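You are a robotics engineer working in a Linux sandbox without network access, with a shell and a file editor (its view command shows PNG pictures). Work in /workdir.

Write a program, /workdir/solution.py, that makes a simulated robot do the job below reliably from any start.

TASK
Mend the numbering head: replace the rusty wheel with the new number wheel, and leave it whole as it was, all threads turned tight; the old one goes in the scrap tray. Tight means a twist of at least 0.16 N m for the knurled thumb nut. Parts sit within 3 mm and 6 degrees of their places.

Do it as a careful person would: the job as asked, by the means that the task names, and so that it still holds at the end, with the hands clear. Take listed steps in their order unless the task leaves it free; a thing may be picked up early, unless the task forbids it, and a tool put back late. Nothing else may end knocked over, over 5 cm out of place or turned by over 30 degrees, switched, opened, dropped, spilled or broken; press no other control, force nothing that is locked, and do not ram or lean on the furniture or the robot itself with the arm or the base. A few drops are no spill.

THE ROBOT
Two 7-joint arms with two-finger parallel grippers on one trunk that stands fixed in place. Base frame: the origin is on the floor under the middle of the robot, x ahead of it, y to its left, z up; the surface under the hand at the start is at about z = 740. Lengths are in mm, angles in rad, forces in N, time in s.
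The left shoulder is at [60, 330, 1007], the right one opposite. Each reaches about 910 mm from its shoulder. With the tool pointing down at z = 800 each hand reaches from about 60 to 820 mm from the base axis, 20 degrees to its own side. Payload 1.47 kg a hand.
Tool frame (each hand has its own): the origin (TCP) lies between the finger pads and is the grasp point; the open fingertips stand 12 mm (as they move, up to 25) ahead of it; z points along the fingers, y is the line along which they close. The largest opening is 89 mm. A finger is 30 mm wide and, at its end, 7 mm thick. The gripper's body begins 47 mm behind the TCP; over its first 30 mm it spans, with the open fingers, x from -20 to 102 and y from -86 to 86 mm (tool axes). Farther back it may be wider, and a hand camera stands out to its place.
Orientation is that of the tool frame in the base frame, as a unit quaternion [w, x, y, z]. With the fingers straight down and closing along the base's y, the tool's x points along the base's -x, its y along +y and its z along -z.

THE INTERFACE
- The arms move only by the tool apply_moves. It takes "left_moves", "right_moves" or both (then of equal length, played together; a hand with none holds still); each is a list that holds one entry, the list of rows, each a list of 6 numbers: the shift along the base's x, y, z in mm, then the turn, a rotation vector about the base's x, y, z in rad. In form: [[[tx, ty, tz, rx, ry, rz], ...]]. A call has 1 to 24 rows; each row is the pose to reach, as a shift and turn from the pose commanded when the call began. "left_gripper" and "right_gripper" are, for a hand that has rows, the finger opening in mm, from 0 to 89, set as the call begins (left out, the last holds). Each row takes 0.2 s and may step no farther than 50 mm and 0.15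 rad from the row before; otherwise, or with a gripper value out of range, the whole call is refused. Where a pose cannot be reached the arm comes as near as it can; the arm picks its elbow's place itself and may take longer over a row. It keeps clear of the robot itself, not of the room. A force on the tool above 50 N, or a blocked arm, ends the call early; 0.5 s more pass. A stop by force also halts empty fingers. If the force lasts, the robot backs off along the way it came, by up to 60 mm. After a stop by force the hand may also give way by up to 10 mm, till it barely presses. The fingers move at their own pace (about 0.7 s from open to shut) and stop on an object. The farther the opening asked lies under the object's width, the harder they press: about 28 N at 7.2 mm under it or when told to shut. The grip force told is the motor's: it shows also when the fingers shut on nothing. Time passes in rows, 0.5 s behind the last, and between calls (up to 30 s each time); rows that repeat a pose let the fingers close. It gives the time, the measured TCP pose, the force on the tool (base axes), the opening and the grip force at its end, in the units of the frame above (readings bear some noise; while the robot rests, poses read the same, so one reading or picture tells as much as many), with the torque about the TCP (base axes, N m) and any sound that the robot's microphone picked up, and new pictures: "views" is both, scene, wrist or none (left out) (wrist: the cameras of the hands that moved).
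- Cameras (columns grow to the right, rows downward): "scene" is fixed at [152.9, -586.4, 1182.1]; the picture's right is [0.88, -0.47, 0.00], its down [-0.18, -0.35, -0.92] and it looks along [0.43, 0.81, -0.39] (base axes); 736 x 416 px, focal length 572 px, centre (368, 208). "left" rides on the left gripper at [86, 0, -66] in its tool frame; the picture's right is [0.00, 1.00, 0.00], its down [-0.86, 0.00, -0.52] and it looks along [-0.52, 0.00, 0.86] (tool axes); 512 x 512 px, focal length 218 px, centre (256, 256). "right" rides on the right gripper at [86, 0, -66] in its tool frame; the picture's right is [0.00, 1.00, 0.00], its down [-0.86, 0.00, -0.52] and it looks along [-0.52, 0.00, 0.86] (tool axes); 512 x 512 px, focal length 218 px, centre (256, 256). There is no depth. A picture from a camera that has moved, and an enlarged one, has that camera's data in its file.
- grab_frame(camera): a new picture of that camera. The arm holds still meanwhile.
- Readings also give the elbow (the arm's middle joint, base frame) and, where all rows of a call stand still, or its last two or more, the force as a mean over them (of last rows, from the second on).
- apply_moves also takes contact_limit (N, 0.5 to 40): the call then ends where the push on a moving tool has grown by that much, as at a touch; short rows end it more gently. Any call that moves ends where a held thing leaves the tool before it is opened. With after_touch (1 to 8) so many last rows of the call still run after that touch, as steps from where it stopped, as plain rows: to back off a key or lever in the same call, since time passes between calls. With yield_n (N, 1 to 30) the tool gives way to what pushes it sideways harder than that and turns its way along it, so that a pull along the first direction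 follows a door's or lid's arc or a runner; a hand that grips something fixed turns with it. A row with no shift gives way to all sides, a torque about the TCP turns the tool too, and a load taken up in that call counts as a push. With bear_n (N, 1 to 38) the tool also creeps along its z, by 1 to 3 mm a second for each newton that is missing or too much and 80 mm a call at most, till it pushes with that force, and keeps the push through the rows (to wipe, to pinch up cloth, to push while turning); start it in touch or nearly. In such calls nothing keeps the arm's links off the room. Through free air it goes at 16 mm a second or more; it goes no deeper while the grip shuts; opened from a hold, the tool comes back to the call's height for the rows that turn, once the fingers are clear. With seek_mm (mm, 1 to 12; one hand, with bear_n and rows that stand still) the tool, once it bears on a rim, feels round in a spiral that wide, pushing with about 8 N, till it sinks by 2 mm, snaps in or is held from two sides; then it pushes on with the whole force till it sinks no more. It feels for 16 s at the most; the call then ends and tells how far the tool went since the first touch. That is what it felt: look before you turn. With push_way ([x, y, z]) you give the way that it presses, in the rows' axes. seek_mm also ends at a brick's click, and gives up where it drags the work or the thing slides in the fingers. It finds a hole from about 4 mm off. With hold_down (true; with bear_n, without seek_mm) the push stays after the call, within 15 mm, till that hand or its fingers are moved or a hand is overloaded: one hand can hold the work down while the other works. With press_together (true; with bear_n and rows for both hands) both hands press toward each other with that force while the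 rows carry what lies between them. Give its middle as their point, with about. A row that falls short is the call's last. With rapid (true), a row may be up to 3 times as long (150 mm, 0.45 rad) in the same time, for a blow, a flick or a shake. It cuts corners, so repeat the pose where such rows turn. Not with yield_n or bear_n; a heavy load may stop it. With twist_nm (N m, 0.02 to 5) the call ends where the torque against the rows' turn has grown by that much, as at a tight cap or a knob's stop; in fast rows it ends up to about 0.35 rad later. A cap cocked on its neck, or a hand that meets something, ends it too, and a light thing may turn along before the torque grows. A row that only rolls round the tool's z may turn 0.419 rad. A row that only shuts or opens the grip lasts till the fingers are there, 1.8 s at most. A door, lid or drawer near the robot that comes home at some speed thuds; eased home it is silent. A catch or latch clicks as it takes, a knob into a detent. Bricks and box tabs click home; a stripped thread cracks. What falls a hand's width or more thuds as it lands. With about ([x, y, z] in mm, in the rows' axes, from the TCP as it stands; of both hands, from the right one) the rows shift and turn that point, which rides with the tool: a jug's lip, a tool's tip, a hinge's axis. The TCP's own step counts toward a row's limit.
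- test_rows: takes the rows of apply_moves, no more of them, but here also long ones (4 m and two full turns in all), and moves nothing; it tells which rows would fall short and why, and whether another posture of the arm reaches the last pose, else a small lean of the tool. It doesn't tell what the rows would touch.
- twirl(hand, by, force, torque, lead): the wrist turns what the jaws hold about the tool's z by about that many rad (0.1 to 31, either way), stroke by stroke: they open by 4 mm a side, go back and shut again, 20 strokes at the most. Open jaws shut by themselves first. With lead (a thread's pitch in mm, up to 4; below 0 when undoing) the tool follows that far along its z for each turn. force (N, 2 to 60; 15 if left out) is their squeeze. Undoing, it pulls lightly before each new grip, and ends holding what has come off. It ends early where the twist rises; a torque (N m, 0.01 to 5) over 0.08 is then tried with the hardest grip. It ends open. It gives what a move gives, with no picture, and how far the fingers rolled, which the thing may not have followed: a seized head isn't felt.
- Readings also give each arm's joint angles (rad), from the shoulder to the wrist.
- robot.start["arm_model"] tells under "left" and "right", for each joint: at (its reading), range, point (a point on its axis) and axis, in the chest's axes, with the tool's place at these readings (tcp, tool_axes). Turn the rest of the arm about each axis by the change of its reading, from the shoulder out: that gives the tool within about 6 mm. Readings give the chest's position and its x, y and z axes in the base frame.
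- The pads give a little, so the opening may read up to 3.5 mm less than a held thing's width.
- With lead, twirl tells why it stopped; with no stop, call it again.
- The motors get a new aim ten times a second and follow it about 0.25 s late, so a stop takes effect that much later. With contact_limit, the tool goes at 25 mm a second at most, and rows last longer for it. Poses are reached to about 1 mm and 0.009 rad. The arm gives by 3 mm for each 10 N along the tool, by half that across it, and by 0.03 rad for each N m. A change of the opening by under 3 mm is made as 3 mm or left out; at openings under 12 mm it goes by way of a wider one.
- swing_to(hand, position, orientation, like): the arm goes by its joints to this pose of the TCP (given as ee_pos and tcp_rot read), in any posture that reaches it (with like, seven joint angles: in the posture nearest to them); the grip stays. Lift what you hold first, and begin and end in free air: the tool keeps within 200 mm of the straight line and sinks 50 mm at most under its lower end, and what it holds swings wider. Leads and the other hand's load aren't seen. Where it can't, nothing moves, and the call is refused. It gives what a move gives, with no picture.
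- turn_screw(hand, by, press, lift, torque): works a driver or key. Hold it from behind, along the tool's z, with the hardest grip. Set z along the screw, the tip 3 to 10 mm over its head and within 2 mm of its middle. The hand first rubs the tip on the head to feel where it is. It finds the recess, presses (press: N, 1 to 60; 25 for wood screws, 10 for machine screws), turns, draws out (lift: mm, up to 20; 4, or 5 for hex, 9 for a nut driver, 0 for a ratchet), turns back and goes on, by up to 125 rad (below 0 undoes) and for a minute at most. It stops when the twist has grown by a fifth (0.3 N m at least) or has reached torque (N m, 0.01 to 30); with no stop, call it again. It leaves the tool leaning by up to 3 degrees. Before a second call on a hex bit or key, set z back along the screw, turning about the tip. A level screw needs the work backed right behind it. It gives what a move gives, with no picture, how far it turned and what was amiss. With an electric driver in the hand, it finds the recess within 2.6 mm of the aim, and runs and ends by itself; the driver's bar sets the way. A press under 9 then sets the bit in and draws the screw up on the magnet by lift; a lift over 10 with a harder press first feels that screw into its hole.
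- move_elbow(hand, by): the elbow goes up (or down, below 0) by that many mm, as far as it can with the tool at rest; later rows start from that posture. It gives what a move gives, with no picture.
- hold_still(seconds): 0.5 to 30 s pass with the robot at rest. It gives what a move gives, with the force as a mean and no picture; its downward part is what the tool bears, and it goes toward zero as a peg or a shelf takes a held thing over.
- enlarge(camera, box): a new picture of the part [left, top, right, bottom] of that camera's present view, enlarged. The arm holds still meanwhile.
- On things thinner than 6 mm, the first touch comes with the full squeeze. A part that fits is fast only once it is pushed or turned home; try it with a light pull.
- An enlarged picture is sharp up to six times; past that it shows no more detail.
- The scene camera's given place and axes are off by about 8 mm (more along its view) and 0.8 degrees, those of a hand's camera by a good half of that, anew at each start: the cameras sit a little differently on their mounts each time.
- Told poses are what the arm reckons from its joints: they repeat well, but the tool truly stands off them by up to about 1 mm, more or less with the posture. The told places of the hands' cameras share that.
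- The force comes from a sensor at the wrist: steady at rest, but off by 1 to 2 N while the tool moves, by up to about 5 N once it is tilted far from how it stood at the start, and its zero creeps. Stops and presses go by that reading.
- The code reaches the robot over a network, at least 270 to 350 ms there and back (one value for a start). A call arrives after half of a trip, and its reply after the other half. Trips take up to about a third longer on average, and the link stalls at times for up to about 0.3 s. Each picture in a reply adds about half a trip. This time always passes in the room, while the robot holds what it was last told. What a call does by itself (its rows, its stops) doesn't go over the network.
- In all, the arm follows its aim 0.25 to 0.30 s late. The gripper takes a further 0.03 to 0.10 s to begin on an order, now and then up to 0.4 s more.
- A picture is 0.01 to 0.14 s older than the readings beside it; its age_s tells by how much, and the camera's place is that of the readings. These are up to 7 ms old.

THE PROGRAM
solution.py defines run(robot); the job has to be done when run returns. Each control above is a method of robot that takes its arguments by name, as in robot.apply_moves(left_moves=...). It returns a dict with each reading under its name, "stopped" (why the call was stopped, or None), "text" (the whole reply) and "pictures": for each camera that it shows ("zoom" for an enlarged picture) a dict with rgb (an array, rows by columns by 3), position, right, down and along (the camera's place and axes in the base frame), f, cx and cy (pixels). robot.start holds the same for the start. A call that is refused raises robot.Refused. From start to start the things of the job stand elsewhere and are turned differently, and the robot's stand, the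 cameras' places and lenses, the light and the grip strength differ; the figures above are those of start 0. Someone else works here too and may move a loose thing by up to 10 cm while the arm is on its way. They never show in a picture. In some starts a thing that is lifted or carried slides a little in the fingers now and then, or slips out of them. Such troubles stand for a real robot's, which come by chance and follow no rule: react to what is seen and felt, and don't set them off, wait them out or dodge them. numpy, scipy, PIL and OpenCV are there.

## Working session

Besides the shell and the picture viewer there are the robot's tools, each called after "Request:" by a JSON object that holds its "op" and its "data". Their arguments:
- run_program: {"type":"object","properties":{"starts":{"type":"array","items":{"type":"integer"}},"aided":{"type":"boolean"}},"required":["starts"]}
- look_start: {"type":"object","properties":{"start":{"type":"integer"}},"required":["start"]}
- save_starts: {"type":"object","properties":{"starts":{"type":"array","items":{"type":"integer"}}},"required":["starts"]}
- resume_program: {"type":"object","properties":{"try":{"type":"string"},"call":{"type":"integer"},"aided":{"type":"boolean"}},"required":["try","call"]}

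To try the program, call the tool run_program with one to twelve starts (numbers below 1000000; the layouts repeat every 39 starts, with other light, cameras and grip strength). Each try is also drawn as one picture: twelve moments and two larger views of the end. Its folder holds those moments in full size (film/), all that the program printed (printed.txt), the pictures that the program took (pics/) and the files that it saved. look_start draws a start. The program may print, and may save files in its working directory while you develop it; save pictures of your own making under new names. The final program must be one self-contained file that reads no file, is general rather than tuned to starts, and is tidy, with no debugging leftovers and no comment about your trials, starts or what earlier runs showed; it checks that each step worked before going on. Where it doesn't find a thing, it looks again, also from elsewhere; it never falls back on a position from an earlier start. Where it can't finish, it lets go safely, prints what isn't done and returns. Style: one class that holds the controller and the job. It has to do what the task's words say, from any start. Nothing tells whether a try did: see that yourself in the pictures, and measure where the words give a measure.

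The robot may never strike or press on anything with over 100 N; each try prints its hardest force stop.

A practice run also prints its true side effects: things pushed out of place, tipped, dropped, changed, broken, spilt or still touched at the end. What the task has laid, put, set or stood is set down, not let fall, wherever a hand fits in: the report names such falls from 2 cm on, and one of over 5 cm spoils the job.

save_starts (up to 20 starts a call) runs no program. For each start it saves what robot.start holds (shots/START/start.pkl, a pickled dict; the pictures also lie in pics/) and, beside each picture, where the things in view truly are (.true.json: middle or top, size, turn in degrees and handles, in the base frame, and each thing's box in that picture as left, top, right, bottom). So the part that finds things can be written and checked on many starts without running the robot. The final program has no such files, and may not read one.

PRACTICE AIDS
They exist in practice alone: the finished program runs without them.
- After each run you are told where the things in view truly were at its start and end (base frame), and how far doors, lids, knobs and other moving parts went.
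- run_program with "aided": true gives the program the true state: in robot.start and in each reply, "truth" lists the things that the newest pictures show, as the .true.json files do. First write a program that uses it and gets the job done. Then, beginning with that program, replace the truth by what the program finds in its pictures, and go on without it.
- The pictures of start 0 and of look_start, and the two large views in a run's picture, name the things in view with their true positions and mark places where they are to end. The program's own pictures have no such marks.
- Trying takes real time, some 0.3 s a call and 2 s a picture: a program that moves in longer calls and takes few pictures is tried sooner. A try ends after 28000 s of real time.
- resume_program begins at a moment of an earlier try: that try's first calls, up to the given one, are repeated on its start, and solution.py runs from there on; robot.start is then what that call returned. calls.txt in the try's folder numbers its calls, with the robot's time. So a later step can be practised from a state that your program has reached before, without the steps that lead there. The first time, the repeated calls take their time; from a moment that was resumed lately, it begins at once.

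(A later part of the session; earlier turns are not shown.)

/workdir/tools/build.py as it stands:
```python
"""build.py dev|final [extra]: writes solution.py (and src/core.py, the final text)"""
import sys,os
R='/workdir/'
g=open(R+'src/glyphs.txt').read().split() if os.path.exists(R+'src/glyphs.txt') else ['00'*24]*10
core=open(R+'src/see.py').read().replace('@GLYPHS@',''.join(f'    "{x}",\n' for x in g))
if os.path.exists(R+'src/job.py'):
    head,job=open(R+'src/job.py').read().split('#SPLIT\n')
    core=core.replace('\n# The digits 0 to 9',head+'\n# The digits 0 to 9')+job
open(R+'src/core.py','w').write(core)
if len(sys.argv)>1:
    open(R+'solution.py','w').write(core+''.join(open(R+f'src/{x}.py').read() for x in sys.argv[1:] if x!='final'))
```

View /workdir/view/a1.png

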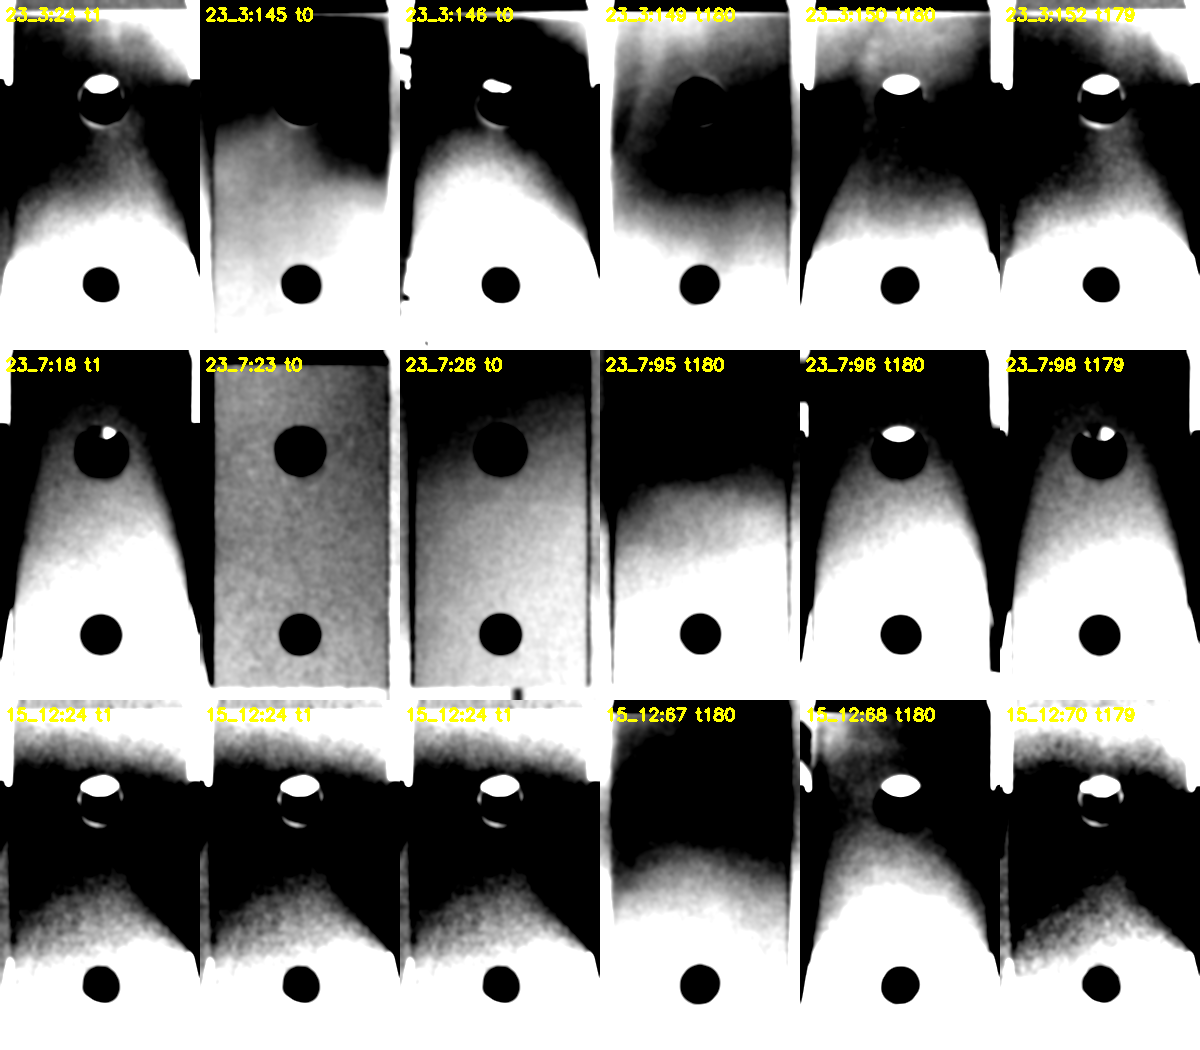

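```bash
cd /workdir && python3 tools/build.py final && python3 tools/lint.py && grep -nE "truth|open\(|pickle|TODO|_log" solution.py; tail -8 solution.py; cp solution.py final_a.py
```

```text
unused method __init__
unused fn run
wheel_edges unused {'eye'}
nut_edges unused {'eye'}
undefined []
            try:
                self.withdraw(hand)
            except troubles as trouble:
                print(f"While the {hand.name} hand was being cleared: {trouble}.")


def run(robot):
    Mender(robot).run()
```

Request:
{"op": "run_program", "data": {"starts": [1001,1002,1003,1004,1005,1006,1007,1008,1009,1010,1011,1012], "aided": false}}

```text
start 1001: the program ran to its end; ended at 958 s after 454 calls; force stops 0; side effects: none; picture: runs/026_start1001/film.png
truly, at the start (base frame, mm): numbering head stand middle [508.0, -85.0, 796.0], turned -41.0 degrees; number wheel middle [503.0, -91.0, 778.0], turned -41.0 degrees; number wheel middle [503.0, -91.0, 790.0], turned -41.0 degrees; number wheel middle [503.0, -91.0, 802.0], turned -41.0 degrees; new number wheel middle [552.0, -313.0, 746.0], turned -80.0 degrees; number wheel middle [503.0, -91.0, 826.0], turned -41.0 degrees; end plate middle [513.0, -80.0, 836.0], turned -41.0 degrees; knurled thumb nut middle [503.0, -91.0, 849.0], turned -41.0 degrees; rusty wheel middle [503.0, -91.0, 814.0], turned -41.0 degrees; scrap top [598.0, 188.0, 744.0], turned -82.0 degrees; scrap tray middle [598.0, 188.0, 751.0], turned -82.0 degrees
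truly, at the end (base frame, mm): numbering head stand middle [508.0, -85.0, 796.0], turned -41.0 degrees; number wheel middle [503.0, -91.0, 778.0], turned -41.0 degrees; number wheel middle [503.0, -91.0, 790.0], turned -41.0 degrees; number wheel middle [503.0, -91.0, 802.0], turned -41.0 degrees; new number wheel middle [503.0, -91.0, 814.0], turned -41.0 degrees; number wheel middle [503.0, -91.0, 826.0], turned -41.0 degrees; end plate middle [513.0, -80.0, 836.0], turned -41.0 degrees; knurled thumb nut middle [503.0, -91.0, 849.0], turned -37.0 degrees; rusty wheel middle [600.0, 188.0, 750.0], turned -26.0 degrees; scrap top [598.0, 188.0, 744.0], turned -82.0 degrees
The head is mended and its nut is tight; the rusty wheel is in the scrap tray.

start 1002: the program ran to its end; ended at 589 s after 280 calls; force stops 0; side effects: none; picture: runs/026_start1002/film.png
truly, at the start (base frame, mm): numbering head stand middle [642.0, -232.0, 796.0], turned -120.0 degrees; number wheel middle [635.0, -228.0, 778.0], turned -120.0 degrees; number wheel middle [635.0, -228.0, 790.0], turned -120.0 degrees; number wheel middle [635.0, -228.0, 802.0], turned -120.0 degrees; new number wheel middle [534.0, -394.0, 746.0], turned 179.0 degrees; number wheel middle [635.0, -228.0, 826.0], turned -120.0 degrees; end plate middle [648.0, -236.0, 836.0], turned -120.0 degrees; knurled thumb nut middle [635.0, -228.0, 849.0], turned -120.0 degrees; rusty wheel middle [635.0, -228.0, 814.0], turned -120.0 degrees; scrap top [621.0, 7.0, 744.0], turned -93.0 degrees; scrap tray middle [621.0, 7.0, 751.0], turned -93.0 degrees
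truly, at the end (base frame, mm): numbering head stand middle [642.0, -232.0, 796.0], turned -120.0 degrees; number wheel middle [635.0, -228.0, 778.0], turned -120.0 degrees; number wheel middle [635.0, -228.0, 790.0], turned -120.0 degrees; number wheel middle [635.0, -228.0, 802.0], turned -120.0 degrees; new number wheel middle [635.0, -228.0, 814.0], turned -120.0 degrees; number wheel middle [635.0, -228.0, 826.0], turned -120.0 degrees; end plate middle [648.0, -236.0, 836.0], turned -120.0 degrees; knurled thumb nut middle [635.0, -228.0, 849.0], turned 136.0 degrees; rusty wheel middle [622.0, 6.0, 750.0], turned -113.0 degrees; scrap top [621.0, 7.0, 744.0], turned -93.0 degrees
The head is mended and its nut is tight; the rusty wheel is in the scrap tray.

start 1003: the program ran to its end; ended at 565 s after 283 calls; force stops 0; side effects: none; picture: runs/026_start1003/film.png
truly, at the start (base frame, mm): numbering head stand middle [705.0, -51.0, 796.0], turned -117.0 degrees; number wheel middle [698.0, -48.0, 778.0], turned -117.0 degrees; number wheel middle [698.0, -48.0, 790.0], turned -117.0 degrees; number wheel middle [698.0, -48.0, 802.0], turned -117.0 degrees; new number wheel middle [650.0, -243.0, 746.0], turned -69.0 degrees; number wheel middle [698.0, -48.0, 826.0], turned -117.0 degrees; end plate middle [711.0, -55.0, 836.0], turned -117.0 degrees; knurled thumb nut middle [698.0, -48.0, 849.0], turned -117.0 degrees; rusty wheel middle [698.0, -48.0, 814.0], turned -117.0 degrees; scrap top [707.0, 127.0, 744.0], turned -99.0 degrees; scrap tray middle [707.0, 127.0, 751.0], turned -99.0 degrees
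truly, at the end (base frame, mm): numbering head stand middle [705.0, -51.0, 796.0], turned -117.0 degrees; number wheel middle [698.0, -48.0, 778.0], turned -117.0 degrees; number wheel middle [698.0, -48.0, 790.0], turned -117.0 degrees; number wheel middle [698.0, -48.0, 802.0], turned -117.0 degrees; new number wheel middle [698.0, -47.0, 814.0], turned -117.0 degrees; number wheel middle [698.0, -47.0, 826.0], turned -117.0 degrees; end plate middle [712.0, -55.0, 836.0], turned -117.0 degrees; knurled thumb nut middle [698.0, -48.0, 849.0], turned -13.0 degrees; rusty wheel middle [710.0, 129.0, 750.0], turned -160.0 degrees; scrap top [707.0, 127.0, 744.0], turned -99.0 degrees
The head is mended and its nut is tight; the rusty wheel is in the scrap tray.

start 1004: the program ran to its end; ended at 580 s after 307 calls; force stops 0; side effects: none; picture: runs/026_start1004/film.png
truly, at the start (base frame, mm): numbering head stand middle [448.0, -16.0, 796.0], turned -80.0 degrees; number wheel middle [440.0, -17.0, 778.0], turned -80.0 degrees; number wheel middle [440.0, -17.0, 790.0], turned -80.0 degrees; number wheel middle [440.0, -17.0, 802.0], turned -80.0 degrees; new number wheel middle [688.0, -202.0, 746.0], turned -7.0 degrees; number wheel middle [440.0, -17.0, 826.0], turned -80.0 degrees; end plate middle [455.0, -14.0, 836.0], turned -80.0 degrees; knurled thumb nut middle [440.0, -17.0, 849.0], turned -80.0 degrees; rusty wheel middle [440.0, -17.0, 814.0], turned -80.0 degrees; scrap top [607.0, 245.0, 744.0], turned -86.0 degrees; scrap tray middle [607.0, 245.0, 751.0], turned -86.0 degrees
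truly, at the end (base frame, mm): numbering head stand middle [448.0, -16.0, 796.0], turned -80.0 degrees; number wheel middle [440.0, -17.0, 778.0], turned -80.0 degrees; number wheel middle [440.0, -17.0, 790.0], turned -80.0 degrees; number wheel middle [440.0, -17.0, 802.0], turned -80.0 degrees; new number wheel middle [440.0, -17.0, 814.0], turned -80.0 degrees; number wheel middle [440.0, -17.0, 826.0], turned -80.0 degrees; end plate middle [455.0, -14.0, 836.0], turned -80.0 degrees; knurled thumb nut middle [440.0, -17.0, 849.0], turned 20.0 degrees; rusty wheel middle [609.0, 246.0, 750.0], turned -73.0 degrees; scrap top [607.0, 245.0, 744.0], turned -86.0 degrees; scrap tray middle [607.0, 245.0, 751.0], turned -86.0 degrees
The head is mended and its nut is tight; the rusty wheel is in the scrap tray.

start 1005: the program ran to its end; ended at 534 s after 268 calls; force stops 0; side effects: none; picture: runs/026_start1005/film.png
truly, at the start (base frame, mm): numbering head stand middle [607.0, 266.0, 796.0], turned -54.0 degrees; number wheel middle [600.0, 261.0, 778.0], turned -54.0 degrees; number wheel middle [600.0, 261.0, 790.0], turned -54.0 degrees; number wheel middle [600.0, 261.0, 802.0], turned -54.0 degrees; new number wheel middle [618.0, 36.0, 746.0], turned -21.0 degrees; number wheel middle [600.0, 261.0, 826.0], turned -54.0 degrees; end plate middle [612.0, 270.0, 836.0], turned -54.0 degrees; knurled thumb nut middle [600.0, 261.0, 849.0], turned -54.0 degrees; rusty wheel middle [600.0, 261.0, 814.0], turned -54.0 degrees; scrap top [569.0, 567.0, 744.0], turned -86.0 degrees; scrap tray middle [569.0, 567.0, 751.0], turned -86.0 degrees; numbering head leaflet middle [855.0, 360.0, 873.0], turned -69.0 degrees
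truly, at the end (base frame, mm): numbering head stand middle [607.0, 266.0, 796.0], turned -54.0 degrees; number wheel middle [600.0, 261.0, 778.0], turned -54.0 degrees; number wheel middle [600.0, 261.0, 790.0], turned -54.0 degrees; number wheel middle [600.0, 261.0, 802.0], turned -54.0 degrees; new number wheel middle [601.0, 261.0, 814.0], turned -54.0 degrees; number wheel middle [601.0, 261.0, 826.0], turned -54.0 degrees; end plate middle [613.0, 270.0, 836.0], turned -55.0 degrees; knurled thumb nut middle [600.0, 261.0, 849.0], turned -48.0 degrees; rusty wheel middle [564.0, 566.0, 750.0], turned 113.0 degrees; scrap top [569.0, 567.0, 744.0], turned -86.0 degrees; scrap tray middle [569.0, 567.0, 751.0], turned -86.0 degrees
The head is mended and its nut is tight; the rusty wheel is in the scrap tray.

start 1006: the program ran to its end; ended at 545 s after 272 calls; force stops 0; side effects: none; picture: runs/026_start1006/film.png
truly, at the start (base frame, mm): numbering head stand middle [494.0, 131.0, 796.0], turned -75.0 degrees; number wheel middle [486.0, 129.0, 778.0], turned -75.0 degrees; number wheel middle [486.0, 129.0, 790.0], turned -75.0 degrees; number wheel middle [486.0, 129.0, 802.0], turned -75.0 degrees; new number wheel middle [428.0, -42.0, 746.0], turned 179.0 degrees; number wheel middle [486.0, 129.0, 826.0], turned -75.0 degrees; end plate middle [501.0, 132.0, 836.0], turned -75.0 degrees; knurled thumb nut middle [486.0, 129.0, 849.0], turned -75.0 degrees; rusty wheel middle [486.0, 129.0, 814.0], turned -75.0 degrees; scrap top [602.0, 297.0, 744.0], turned -92.0 degrees; scrap tray middle [602.0, 297.0, 751.0], turned -92.0 degrees
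truly, at the end (base frame, mm): numbering head stand middle [494.0, 131.0, 796.0], turned -75.0 degrees; number wheel middle [486.0, 129.0, 778.0], turned -75.0 degrees; number wheel middle [486.0, 129.0, 790.0], turned -75.0 degrees; number wheel middle [486.0, 129.0, 802.0], turned -75.0 degrees; new number wheel middle [486.0, 129.0, 814.0], turned -76.0 degrees; number wheel middle [486.0, 128.0, 826.0], turned -76.0 degrees; end plate middle [501.0, 132.0, 836.0], turned -75.0 degrees; knurled thumb nut middle [486.0, 129.0, 849.0], turned -81.0 degrees; rusty wheel middle [605.0, 298.0, 750.0], turned -78.0 degrees; scrap top [602.0, 297.0, 744.0], turned -92.0 degrees; scrap tray middle [602.0, 297.0, 751.0], turned -92.0 degrees
The head is mended and its nut is tight; the rusty wheel is in the scrap tray.

start 1007: the program ran to its end; ended at 572 s after 278 calls; force stops 0; side effects: none; picture: runs/026_start1007/film.png
truly, at the start (base frame, mm): numbering head stand middle [681.0, 170.0, 796.0], turned -51.0 degrees; number wheel middle [675.0, 165.0, 778.0], turned -51.0 degrees; number wheel middle [675.0, 165.0, 790.0], turned -51.0 degrees; number wheel middle [675.0, 165.0, 802.0], turned -51.0 degrees; new number wheel middle [752.0, -90.0, 746.0], turned -54.0 degrees; number wheel middle [675.0, 165.0, 826.0], turned -51.0 degrees; end plate middle [687.0, 175.0, 836.0], turned -51.0 degrees; knurled thumb nut middle [675.0, 165.0, 849.0], turned -51.0 degrees; rusty wheel middle [675.0, 165.0, 814.0], turned -51.0 degrees; scrap top [584.0, 405.0, 744.0], turned -76.0 degrees; scrap tray middle [584.0, 405.0, 751.0], turned -76.0 degrees
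truly, at the end (base frame, mm): numbering head stand middle [681.0, 170.0, 796.0], turned -52.0 degrees; number wheel middle [674.0, 165.0, 778.0], turned -52.0 degrees; number wheel middle [674.0, 165.0, 790.0], turned -52.0 degrees; number wheel middle [674.0, 165.0, 802.0], turned -52.0 degrees; new number wheel middle [675.0, 165.0, 814.0], turned -52.0 degrees; number wheel middle [674.0, 165.0, 826.0], turned -51.0 degrees; end plate middle [686.0, 175.0, 836.0], turned -51.0 degrees; knurled thumb nut middle [675.0, 165.0, 849.0], turned -90.0 degrees; rusty wheel middle [585.0, 407.0, 750.0], turned -63.0 degrees; scrap top [584.0, 405.0, 744.0], turned -76.0 degrees; scrap tray middle [584.0, 405.0, 751.0], turned -76.0 degrees
The head is mended and its nut is tight; the rusty wheel is in the scrap tray.

start 1008: the program ran to its end; ended at 563 s after 284 calls; force stops 0; side effects: none; picture: runs/026_start1008/film.png
truly, at the start (base frame, mm): numbering head stand middle [662.0, 365.0, 796.0], turned -45.0 degrees; number wheel middle [656.0, 360.0, 778.0], turned -45.0 degrees; number wheel middle [656.0, 360.0, 790.0], turned -45.0 degrees; number wheel middle [656.0, 360.0, 802.0], turned -45.0 degrees; new number wheel middle [637.0, 161.0, 746.0], turned -25.0 degrees; number wheel middle [656.0, 360.0, 826.0], turned -45.0 degrees; end plate middle [667.0, 370.0, 836.0], turned -45.0 degrees; knurled thumb nut middle [656.0, 360.0, 849.0], turned -45.0 degrees; rusty wheel middle [656.0, 360.0, 814.0], turned -45.0 degrees; scrap top [612.0, 543.0, 744.0], turned -93.0 degrees; scrap tray middle [612.0, 543.0, 751.0], turned -93.0 degrees
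truly, at the end (base frame, mm): numbering head stand middle [662.0, 365.0, 796.0], turned -45.0 degrees; number wheel middle [656.0, 360.0, 778.0], turned -45.0 degrees; number wheel middle [656.0, 360.0, 790.0], turned -45.0 degrees; number wheel middle [656.0, 360.0, 802.0], turned -45.0 degrees; new number wheel middle [656.0, 360.0, 814.0], turned -45.0 degrees; number wheel middle [656.0, 360.0, 826.0], turned -45.0 degrees; end plate middle [667.0, 370.0, 836.0], turned -45.0 degrees; knurled thumb nut middle [656.0, 360.0, 849.0], turned -58.0 degrees; rusty wheel middle [612.0, 542.0, 750.0], turned 68.0 degrees; scrap top [612.0, 543.0, 744.0], turned -93.0 degrees; scrap tray middle [612.0, 543.0, 751.0], turned -93.0 degrees
The head is mended and its nut is tight; the rusty wheel is in the scrap tray.

start 1009: the program ran to its end; ended at 562 s after 284 calls; force stops 0; side effects: none; picture: runs/026_start1009/film.png
truly, at the start (base frame, mm): numbering head stand middle [607.0, 1.0, 796.0], turned -121.0 degrees; number wheel middle [600.0, 5.0, 778.0], turned -121.0 degrees; number wheel middle [600.0, 5.0, 790.0], turned -121.0 degrees; number wheel middle [600.0, 5.0, 802.0], turned -121.0 degrees; new number wheel middle [600.0, -199.0, 746.0], turned 74.0 degrees; number wheel middle [600.0, 5.0, 826.0], turned -121.0 degrees; end plate middle [613.0, -3.0, 836.0], turned -121.0 degrees; knurled thumb nut middle [600.0, 5.0, 849.0], turned -121.0 degrees; rusty wheel middle [600.0, 5.0, 814.0], turned -121.0 degrees; scrap top [658.0, 166.0, 744.0], turned -95.0 degrees; scrap tray middle [658.0, 166.0, 751.0], turned -95.0 degrees
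truly, at the end (base frame, mm): numbering head stand middle [607.0, 1.0, 796.0], turned -121.0 degrees; number wheel middle [600.0, 5.0, 778.0], turned -121.0 degrees; number wheel middle [600.0, 5.0, 790.0], turned -121.0 degrees; number wheel middle [600.0, 5.0, 802.0], turned -121.0 degrees; new number wheel middle [601.0, 5.0, 814.0], turned -121.0 degrees; number wheel middle [601.0, 5.0, 826.0], turned -120.0 degrees; end plate middle [613.0, -2.0, 836.0], turned -121.0 degrees; knurled thumb nut middle [600.0, 5.0, 849.0], turned -20.0 degrees; rusty wheel middle [660.0, 167.0, 750.0], turned -155.0 degrees; scrap top [658.0, 166.0, 744.0], turned -95.0 degrees
The head is mended and its nut is tight; the rusty wheel is in the scrap tray.

start 1010: the program ran to its end; ended at 575 s after 287 calls; force stops 0; side effects: none; picture: runs/026_start1010/film.png
truly, at the start (base frame, mm): numbering head stand middle [643.0, -73.0, 796.0], turned -75.0 degrees; number wheel middle [635.0, -75.0, 778.0], turned -75.0 degrees; number wheel middle [635.0, -75.0, 790.0], turned -75.0 degrees; number wheel middle [635.0, -75.0, 802.0], turned -75.0 degrees; new number wheel middle [501.0, -236.0, 746.0], turned 119.0 degrees; number wheel middle [635.0, -75.0, 826.0], turned -75.0 degrees; end plate middle [649.0, -71.0, 836.0], turned -75.0 degrees; knurled thumb nut middle [635.0, -75.0, 849.0], turned -75.0 degrees; rusty wheel middle [635.0, -75.0, 814.0], turned -75.0 degrees; scrap top [648.0, 181.0, 744.0], turned -80.0 degrees; scrap tray middle [648.0, 181.0, 751.0], turned -80.0 degrees
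truly, at the end (base frame, mm): numbering head stand middle [643.0, -73.0, 796.0], turned -75.0 degrees; number wheel middle [635.0, -75.0, 778.0], turned -75.0 degrees; number wheel middle [635.0, -75.0, 790.0], turned -75.0 degrees; number wheel middle [635.0, -75.0, 802.0], turned -75.0 degrees; new number wheel middle [635.0, -75.0, 814.0], turned -75.0 degrees; number wheel middle [635.0, -75.0, 826.0], turned -75.0 degrees; end plate middle [649.0, -70.0, 836.0], turned -75.0 degrees; knurled thumb nut middle [635.0, -75.0, 849.0], turned 10.0 degrees; rusty wheel middle [652.0, 180.0, 750.0], turned -98.0 degrees; scrap top [648.0, 181.0, 744.0], turned -80.0 degrees
The head is mended and its nut is tight; the rusty wheel is in the scrap tray.

start 1011: the program ran to its end; ended at 541 s after 274 calls; force stops 0; side effects: none; picture: runs/026_start1011/film.png
truly, at the start (base frame, mm): numbering head stand middle [523.0, -123.0, 796.0], turned -51.0 degrees; number wheel middle [517.0, -128.0, 778.0], turned -51.0 degrees; number wheel middle [517.0, -128.0, 790.0], turned -51.0 degrees; number wheel middle [517.0, -128.0, 802.0], turned -51.0 degrees; new number wheel middle [600.0, -264.0, 746.0], turned 94.0 degrees; number wheel middle [517.0, -128.0, 826.0], turned -51.0 degrees; end plate middle [528.0, -119.0, 836.0], turned -51.0 degrees; knurled thumb nut middle [517.0, -128.0, 849.0], turned -50.0 degrees; rusty wheel middle [517.0, -128.0, 814.0], turned -51.0 degrees; scrap top [607.0, 149.0, 744.0], turned -86.0 degrees; numbering head leaflet middle [848.0, -176.0, 873.0], turned -100.0 degrees; scrap tray middle [607.0, 149.0, 751.0], turned -86.0 degrees
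truly, at the end (base frame, mm): numbering head stand middle [523.0, -123.0, 796.0], turned -51.0 degrees; number wheel middle [517.0, -128.0, 778.0], turned -51.0 degrees; number wheel middle [517.0, -128.0, 790.0], turned -51.0 degrees; number wheel middle [517.0, -128.0, 802.0], turned -51.0 degrees; new number wheel middle [517.0, -129.0, 814.0], turned -51.0 degrees; number wheel middle [517.0, -128.0, 826.0], turned -51.0 degrees; end plate middle [529.0, -119.0, 836.0], turned -51.0 degrees; knurled thumb nut middle [517.0, -128.0, 849.0], turned -49.0 degrees; rusty wheel middle [608.0, 150.0, 750.0], turned -102.0 degrees; scrap top [607.0, 149.0, 744.0], turned -86.0 degrees
The head is mended and its nut is tight; the rusty wheel is in the scrap tray.

start 1012: the program ran to its end; ended at 543 s after 271 calls; force stops 0; side effects: none; picture: runs/026_start1012/film.png
truly, at the start (base frame, mm): numbering head stand middle [682.0, -310.0, 796.0], turned 178.0 degrees; number wheel middle [682.0, -302.0, 778.0], turned 178.0 degrees; number wheel middle [682.0, -302.0, 790.0], turned 178.0 degrees; number wheel middle [682.0, -302.0, 802.0], turned 178.0 degrees; new number wheel middle [714.0, -484.0, 746.0], turned -131.0 degrees; number wheel middle [682.0, -302.0, 826.0], turned 178.0 degrees; end plate middle [681.0, -317.0, 836.0], turned 178.0 degrees; knurled thumb nut middle [682.0, -302.0, 849.0], turned 178.0 degrees; rusty wheel middle [682.0, -302.0, 814.0], turned 178.0 degrees; scrap top [740.0, -61.0, 744.0], turned -104.0 degrees; scrap tray middle [740.0, -61.0, 751.0], turned -104.0 degrees
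truly, at the end (base frame, mm): numbering head stand middle [682.0, -310.0, 796.0], turned 178.0 degrees; number wheel middle [682.0, -302.0, 778.0], turned 178.0 degrees; number wheel middle [682.0, -302.0, 790.0], turned 178.0 degrees; number wheel middle [682.0, -302.0, 802.0], turned 178.0 degrees; new number wheel middle [682.0, -302.0, 814.0], turned 178.0 degrees; number wheel middle [682.0, -302.0, 826.0], turned 178.0 degrees; end plate middle [682.0, -317.0, 836.0], turned 178.0 degrees; knurled thumb nut middle [682.0, -302.0, 849.0], turned -30.0 degrees; scrap top [740.0, -61.0, 744.0], turned -104.0 degrees
The head is mended and its nut is tight; the rusty wheel is in the scrap tray.
```

View /workdir/runs/026_start1012/film.png

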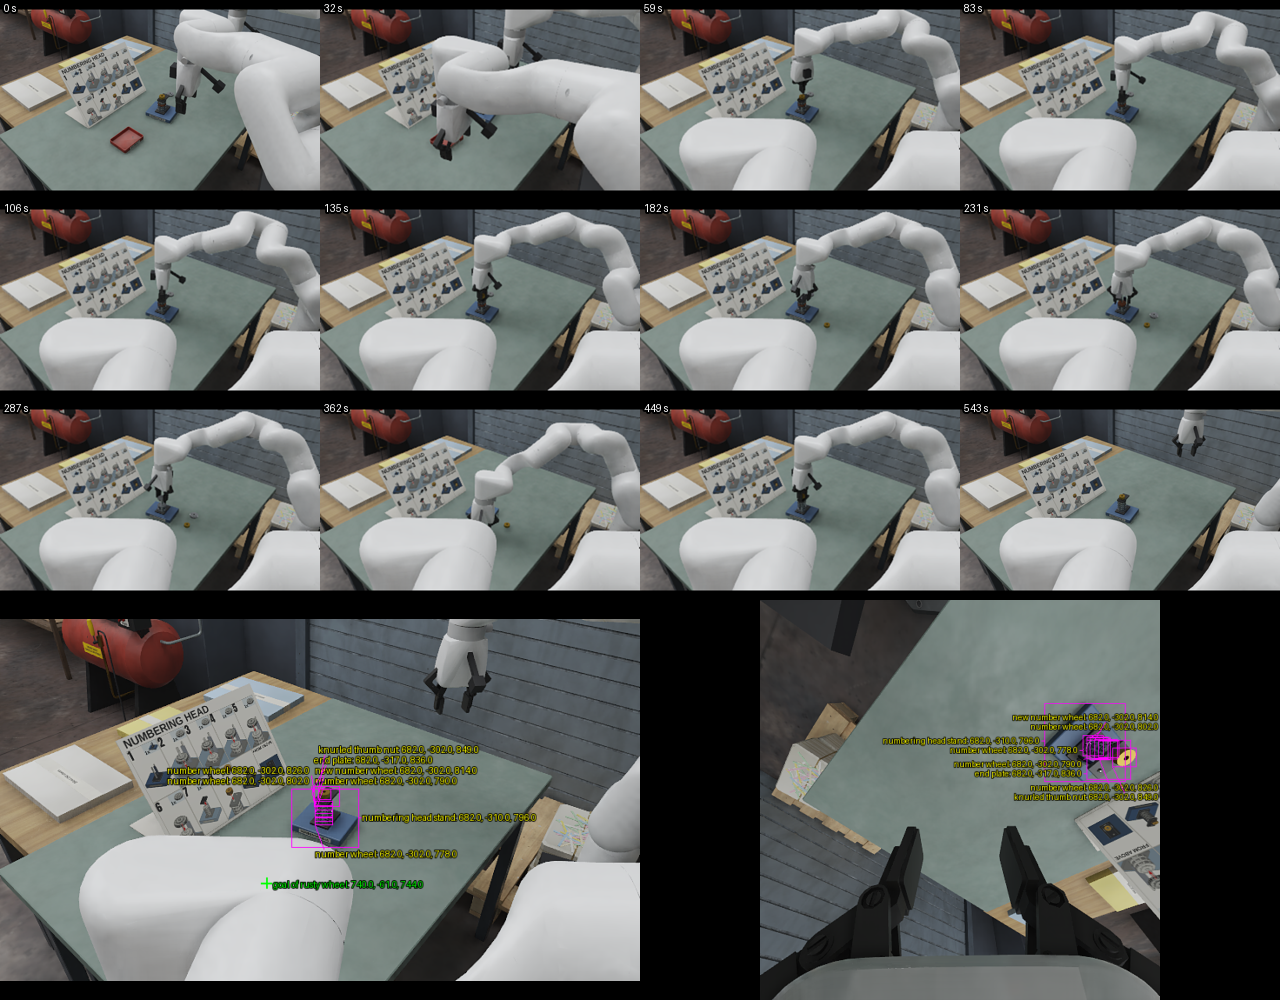

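```bash
cd /workdir; head -c 1500 runs/026_start1001/calls.txt; echo; for d in runs/026_start*; do echo $d $(grep -c 'left the tool' $d/calls.txt) $(ls $d/pics | wc -l); done; ls runs/026_start1001/pics | head
```

```text
1 1.9 s swing_to
2 4.4 s swing_to
3 4.7 s grab_frame
4 5.3 s grab_frame
5 5.8 s grab_frame
6 6.6 s enlarge
7 8.1 s grab_frame
8 9.0 s enlarge
9 9.6 s grab_frame
10 10.3 s enlarge
11 14.2 s enlarge
12 17.8 s enlarge
13 21.6 s enlarge
14 25.3 s enlarge
15 28.9 s grab_frame
16 29.7 s enlarge
17 32.6 s apply_moves
18 35.7 s apply_moves
19 36.1 s enlarge
20 41.2 s apply_moves
21 46.1 s apply_moves
22 49.4 s apply_moves
23 49.8 s enlarge
24 52.7 s apply_moves
25 53.0 s enlarge
26 56.6 s apply_moves
27 56.9 s enlarge
28 59.0 s apply_moves
29 60.7 s apply_moves
30 62.9 s apply_moves
31 64.0 s apply_moves
32 65.2 s apply_moves
33 69.3 s apply_moves
34 69.7 s enlarge
35 71.0 s apply_moves
36 71.3 s enlarge
37 71.9 s enlarge
38 73.2 s apply_moves
39 75.6 s apply_moves
40 76.8 s apply_moves
41 80.7 s apply_moves
42 82.0 s apply_moves
43 83.1 s apply_moves
44 88.2 s apply_moves
45 89.7 s apply_moves
46 93.7 s apply_moves
47 95.0 s apply_moves
48 96.1 s apply_moves
49 100.3 s apply_moves
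50 101.6 s apply_moves
51 105.6 s apply_moves
52 106.9 s apply_moves
53 108.0 s apply_moves
54 112.1 s apply_moves
55 113.2 s apply_moves
56 114.7 s apply_moves
57 118.6 s apply_moves
58 119.8 s apply_moves
59 121.0 s apply_moves
60 126.1 s apply_moves
61 127.4 s apply_moves
62 131.3 s apply_moves
63 132.6 s apply_moves
64 133.6 s apply_moves
65 137.7 s apply_moves
66 139.0 s apply_moves
67 143.0 s apply_moves
68 144.3 s apply_moves
69 145.4 s apply_moves
70 149.5 s apply_moves
71 150.8 s apply_moves
72 15
runs/026_start1001 0 222
runs/026_start1002 0 158
runs/026_start1003 0 142
runs/026_start1004 0 154
runs/026_start1005 0 138
runs/026_start1006 0 134
runs/026_start1007 0 140
runs/026_start1008 0 144
runs/026_start1009 0 142
runs/026_start1010 0 154
runs/026_start1011 0 140
runs/026_start1012 0 154
000_left.json
000_left.png
000_right.json
000_right.png
000_scene.json
000_scene.png
003_left.json
003_left.png
004_right.json
004_right.png
```

```bash
cd /workdir && cat > tools/sheet.py <<'E'
"""sheet.py out run from to [size]: contact sheet of a try's enlarged pictures between two times"""
import sys,glob,cv2,numpy as np
out,run,a,b=sys.argv[1:5]; S=int(sys.argv[5]) if len(sys.argv)>5 else 120
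T={int(l.split()[0]):float(l.split()[1]) for l in open(f'/workdir/runs/{run}/calls.txt')}
ims=[]
for f in sorted(glob.glob(f'/workdir/runs/{run}/pics/*.png')):
    n=int(f.split('/')[-1].split('_')[0])
    if float(a)<=T.get(n,0)<=float(b):
        im=cv2.resize(cv2.imread(f),(S,S),interpolation=cv2.INTER_AREA); cv2.putText(im,f'{n} {T.get(n,0):.0f}s',(2,12),0,0.42,(0,255,255),1); ims.append(im)
C=1320//S
ims+=[np.zeros((S,S,3),np.uint8)]*(-len(ims)%C)
cv2.imwrite(f'/workdir/view/{out}.png',np.vstack([np.hstack(ims[i:i+C]) for i in range(0,len(ims),C)]))
E
python3 tools/sheet.py a1 026_start1012 240 270 165; python3 tools/sheet.py a2 026_start1001 1 999
```

```text
(no output)
```

View /workdir/view/a1.png

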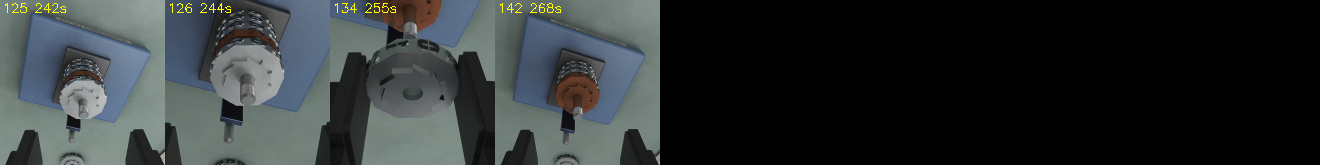

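View /workdir/view/a2.png

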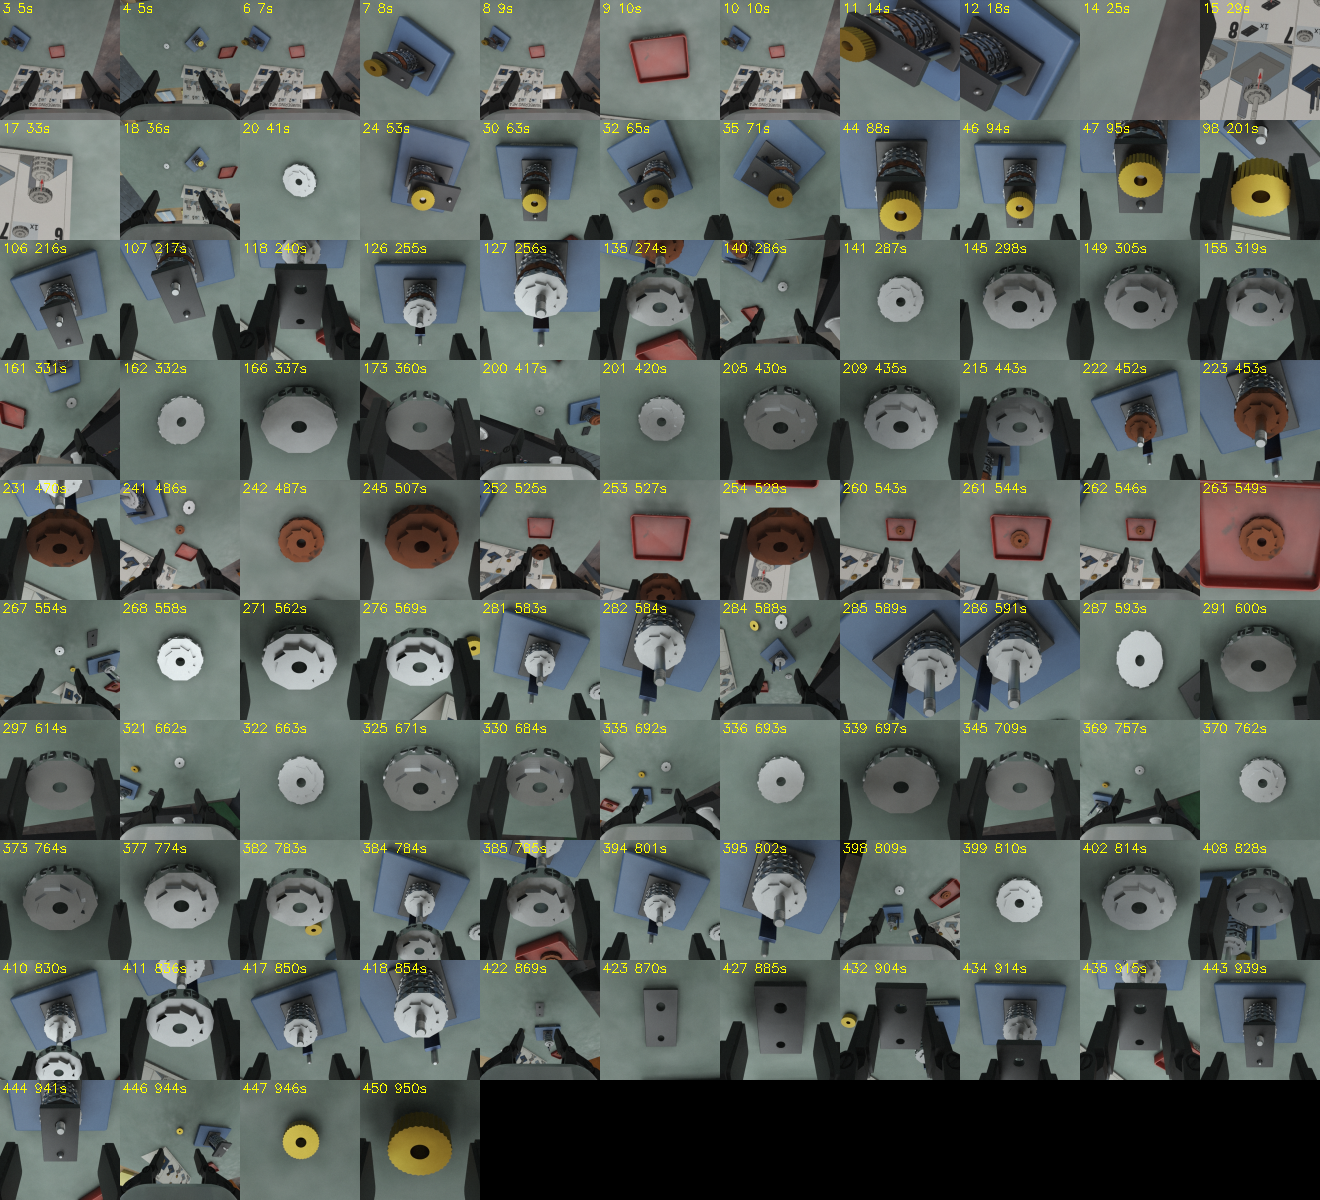

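```bash
cd /workdir && python3 tools/sheet.py a1 026_start1012 272 312 165
```

```text
(no output)
```

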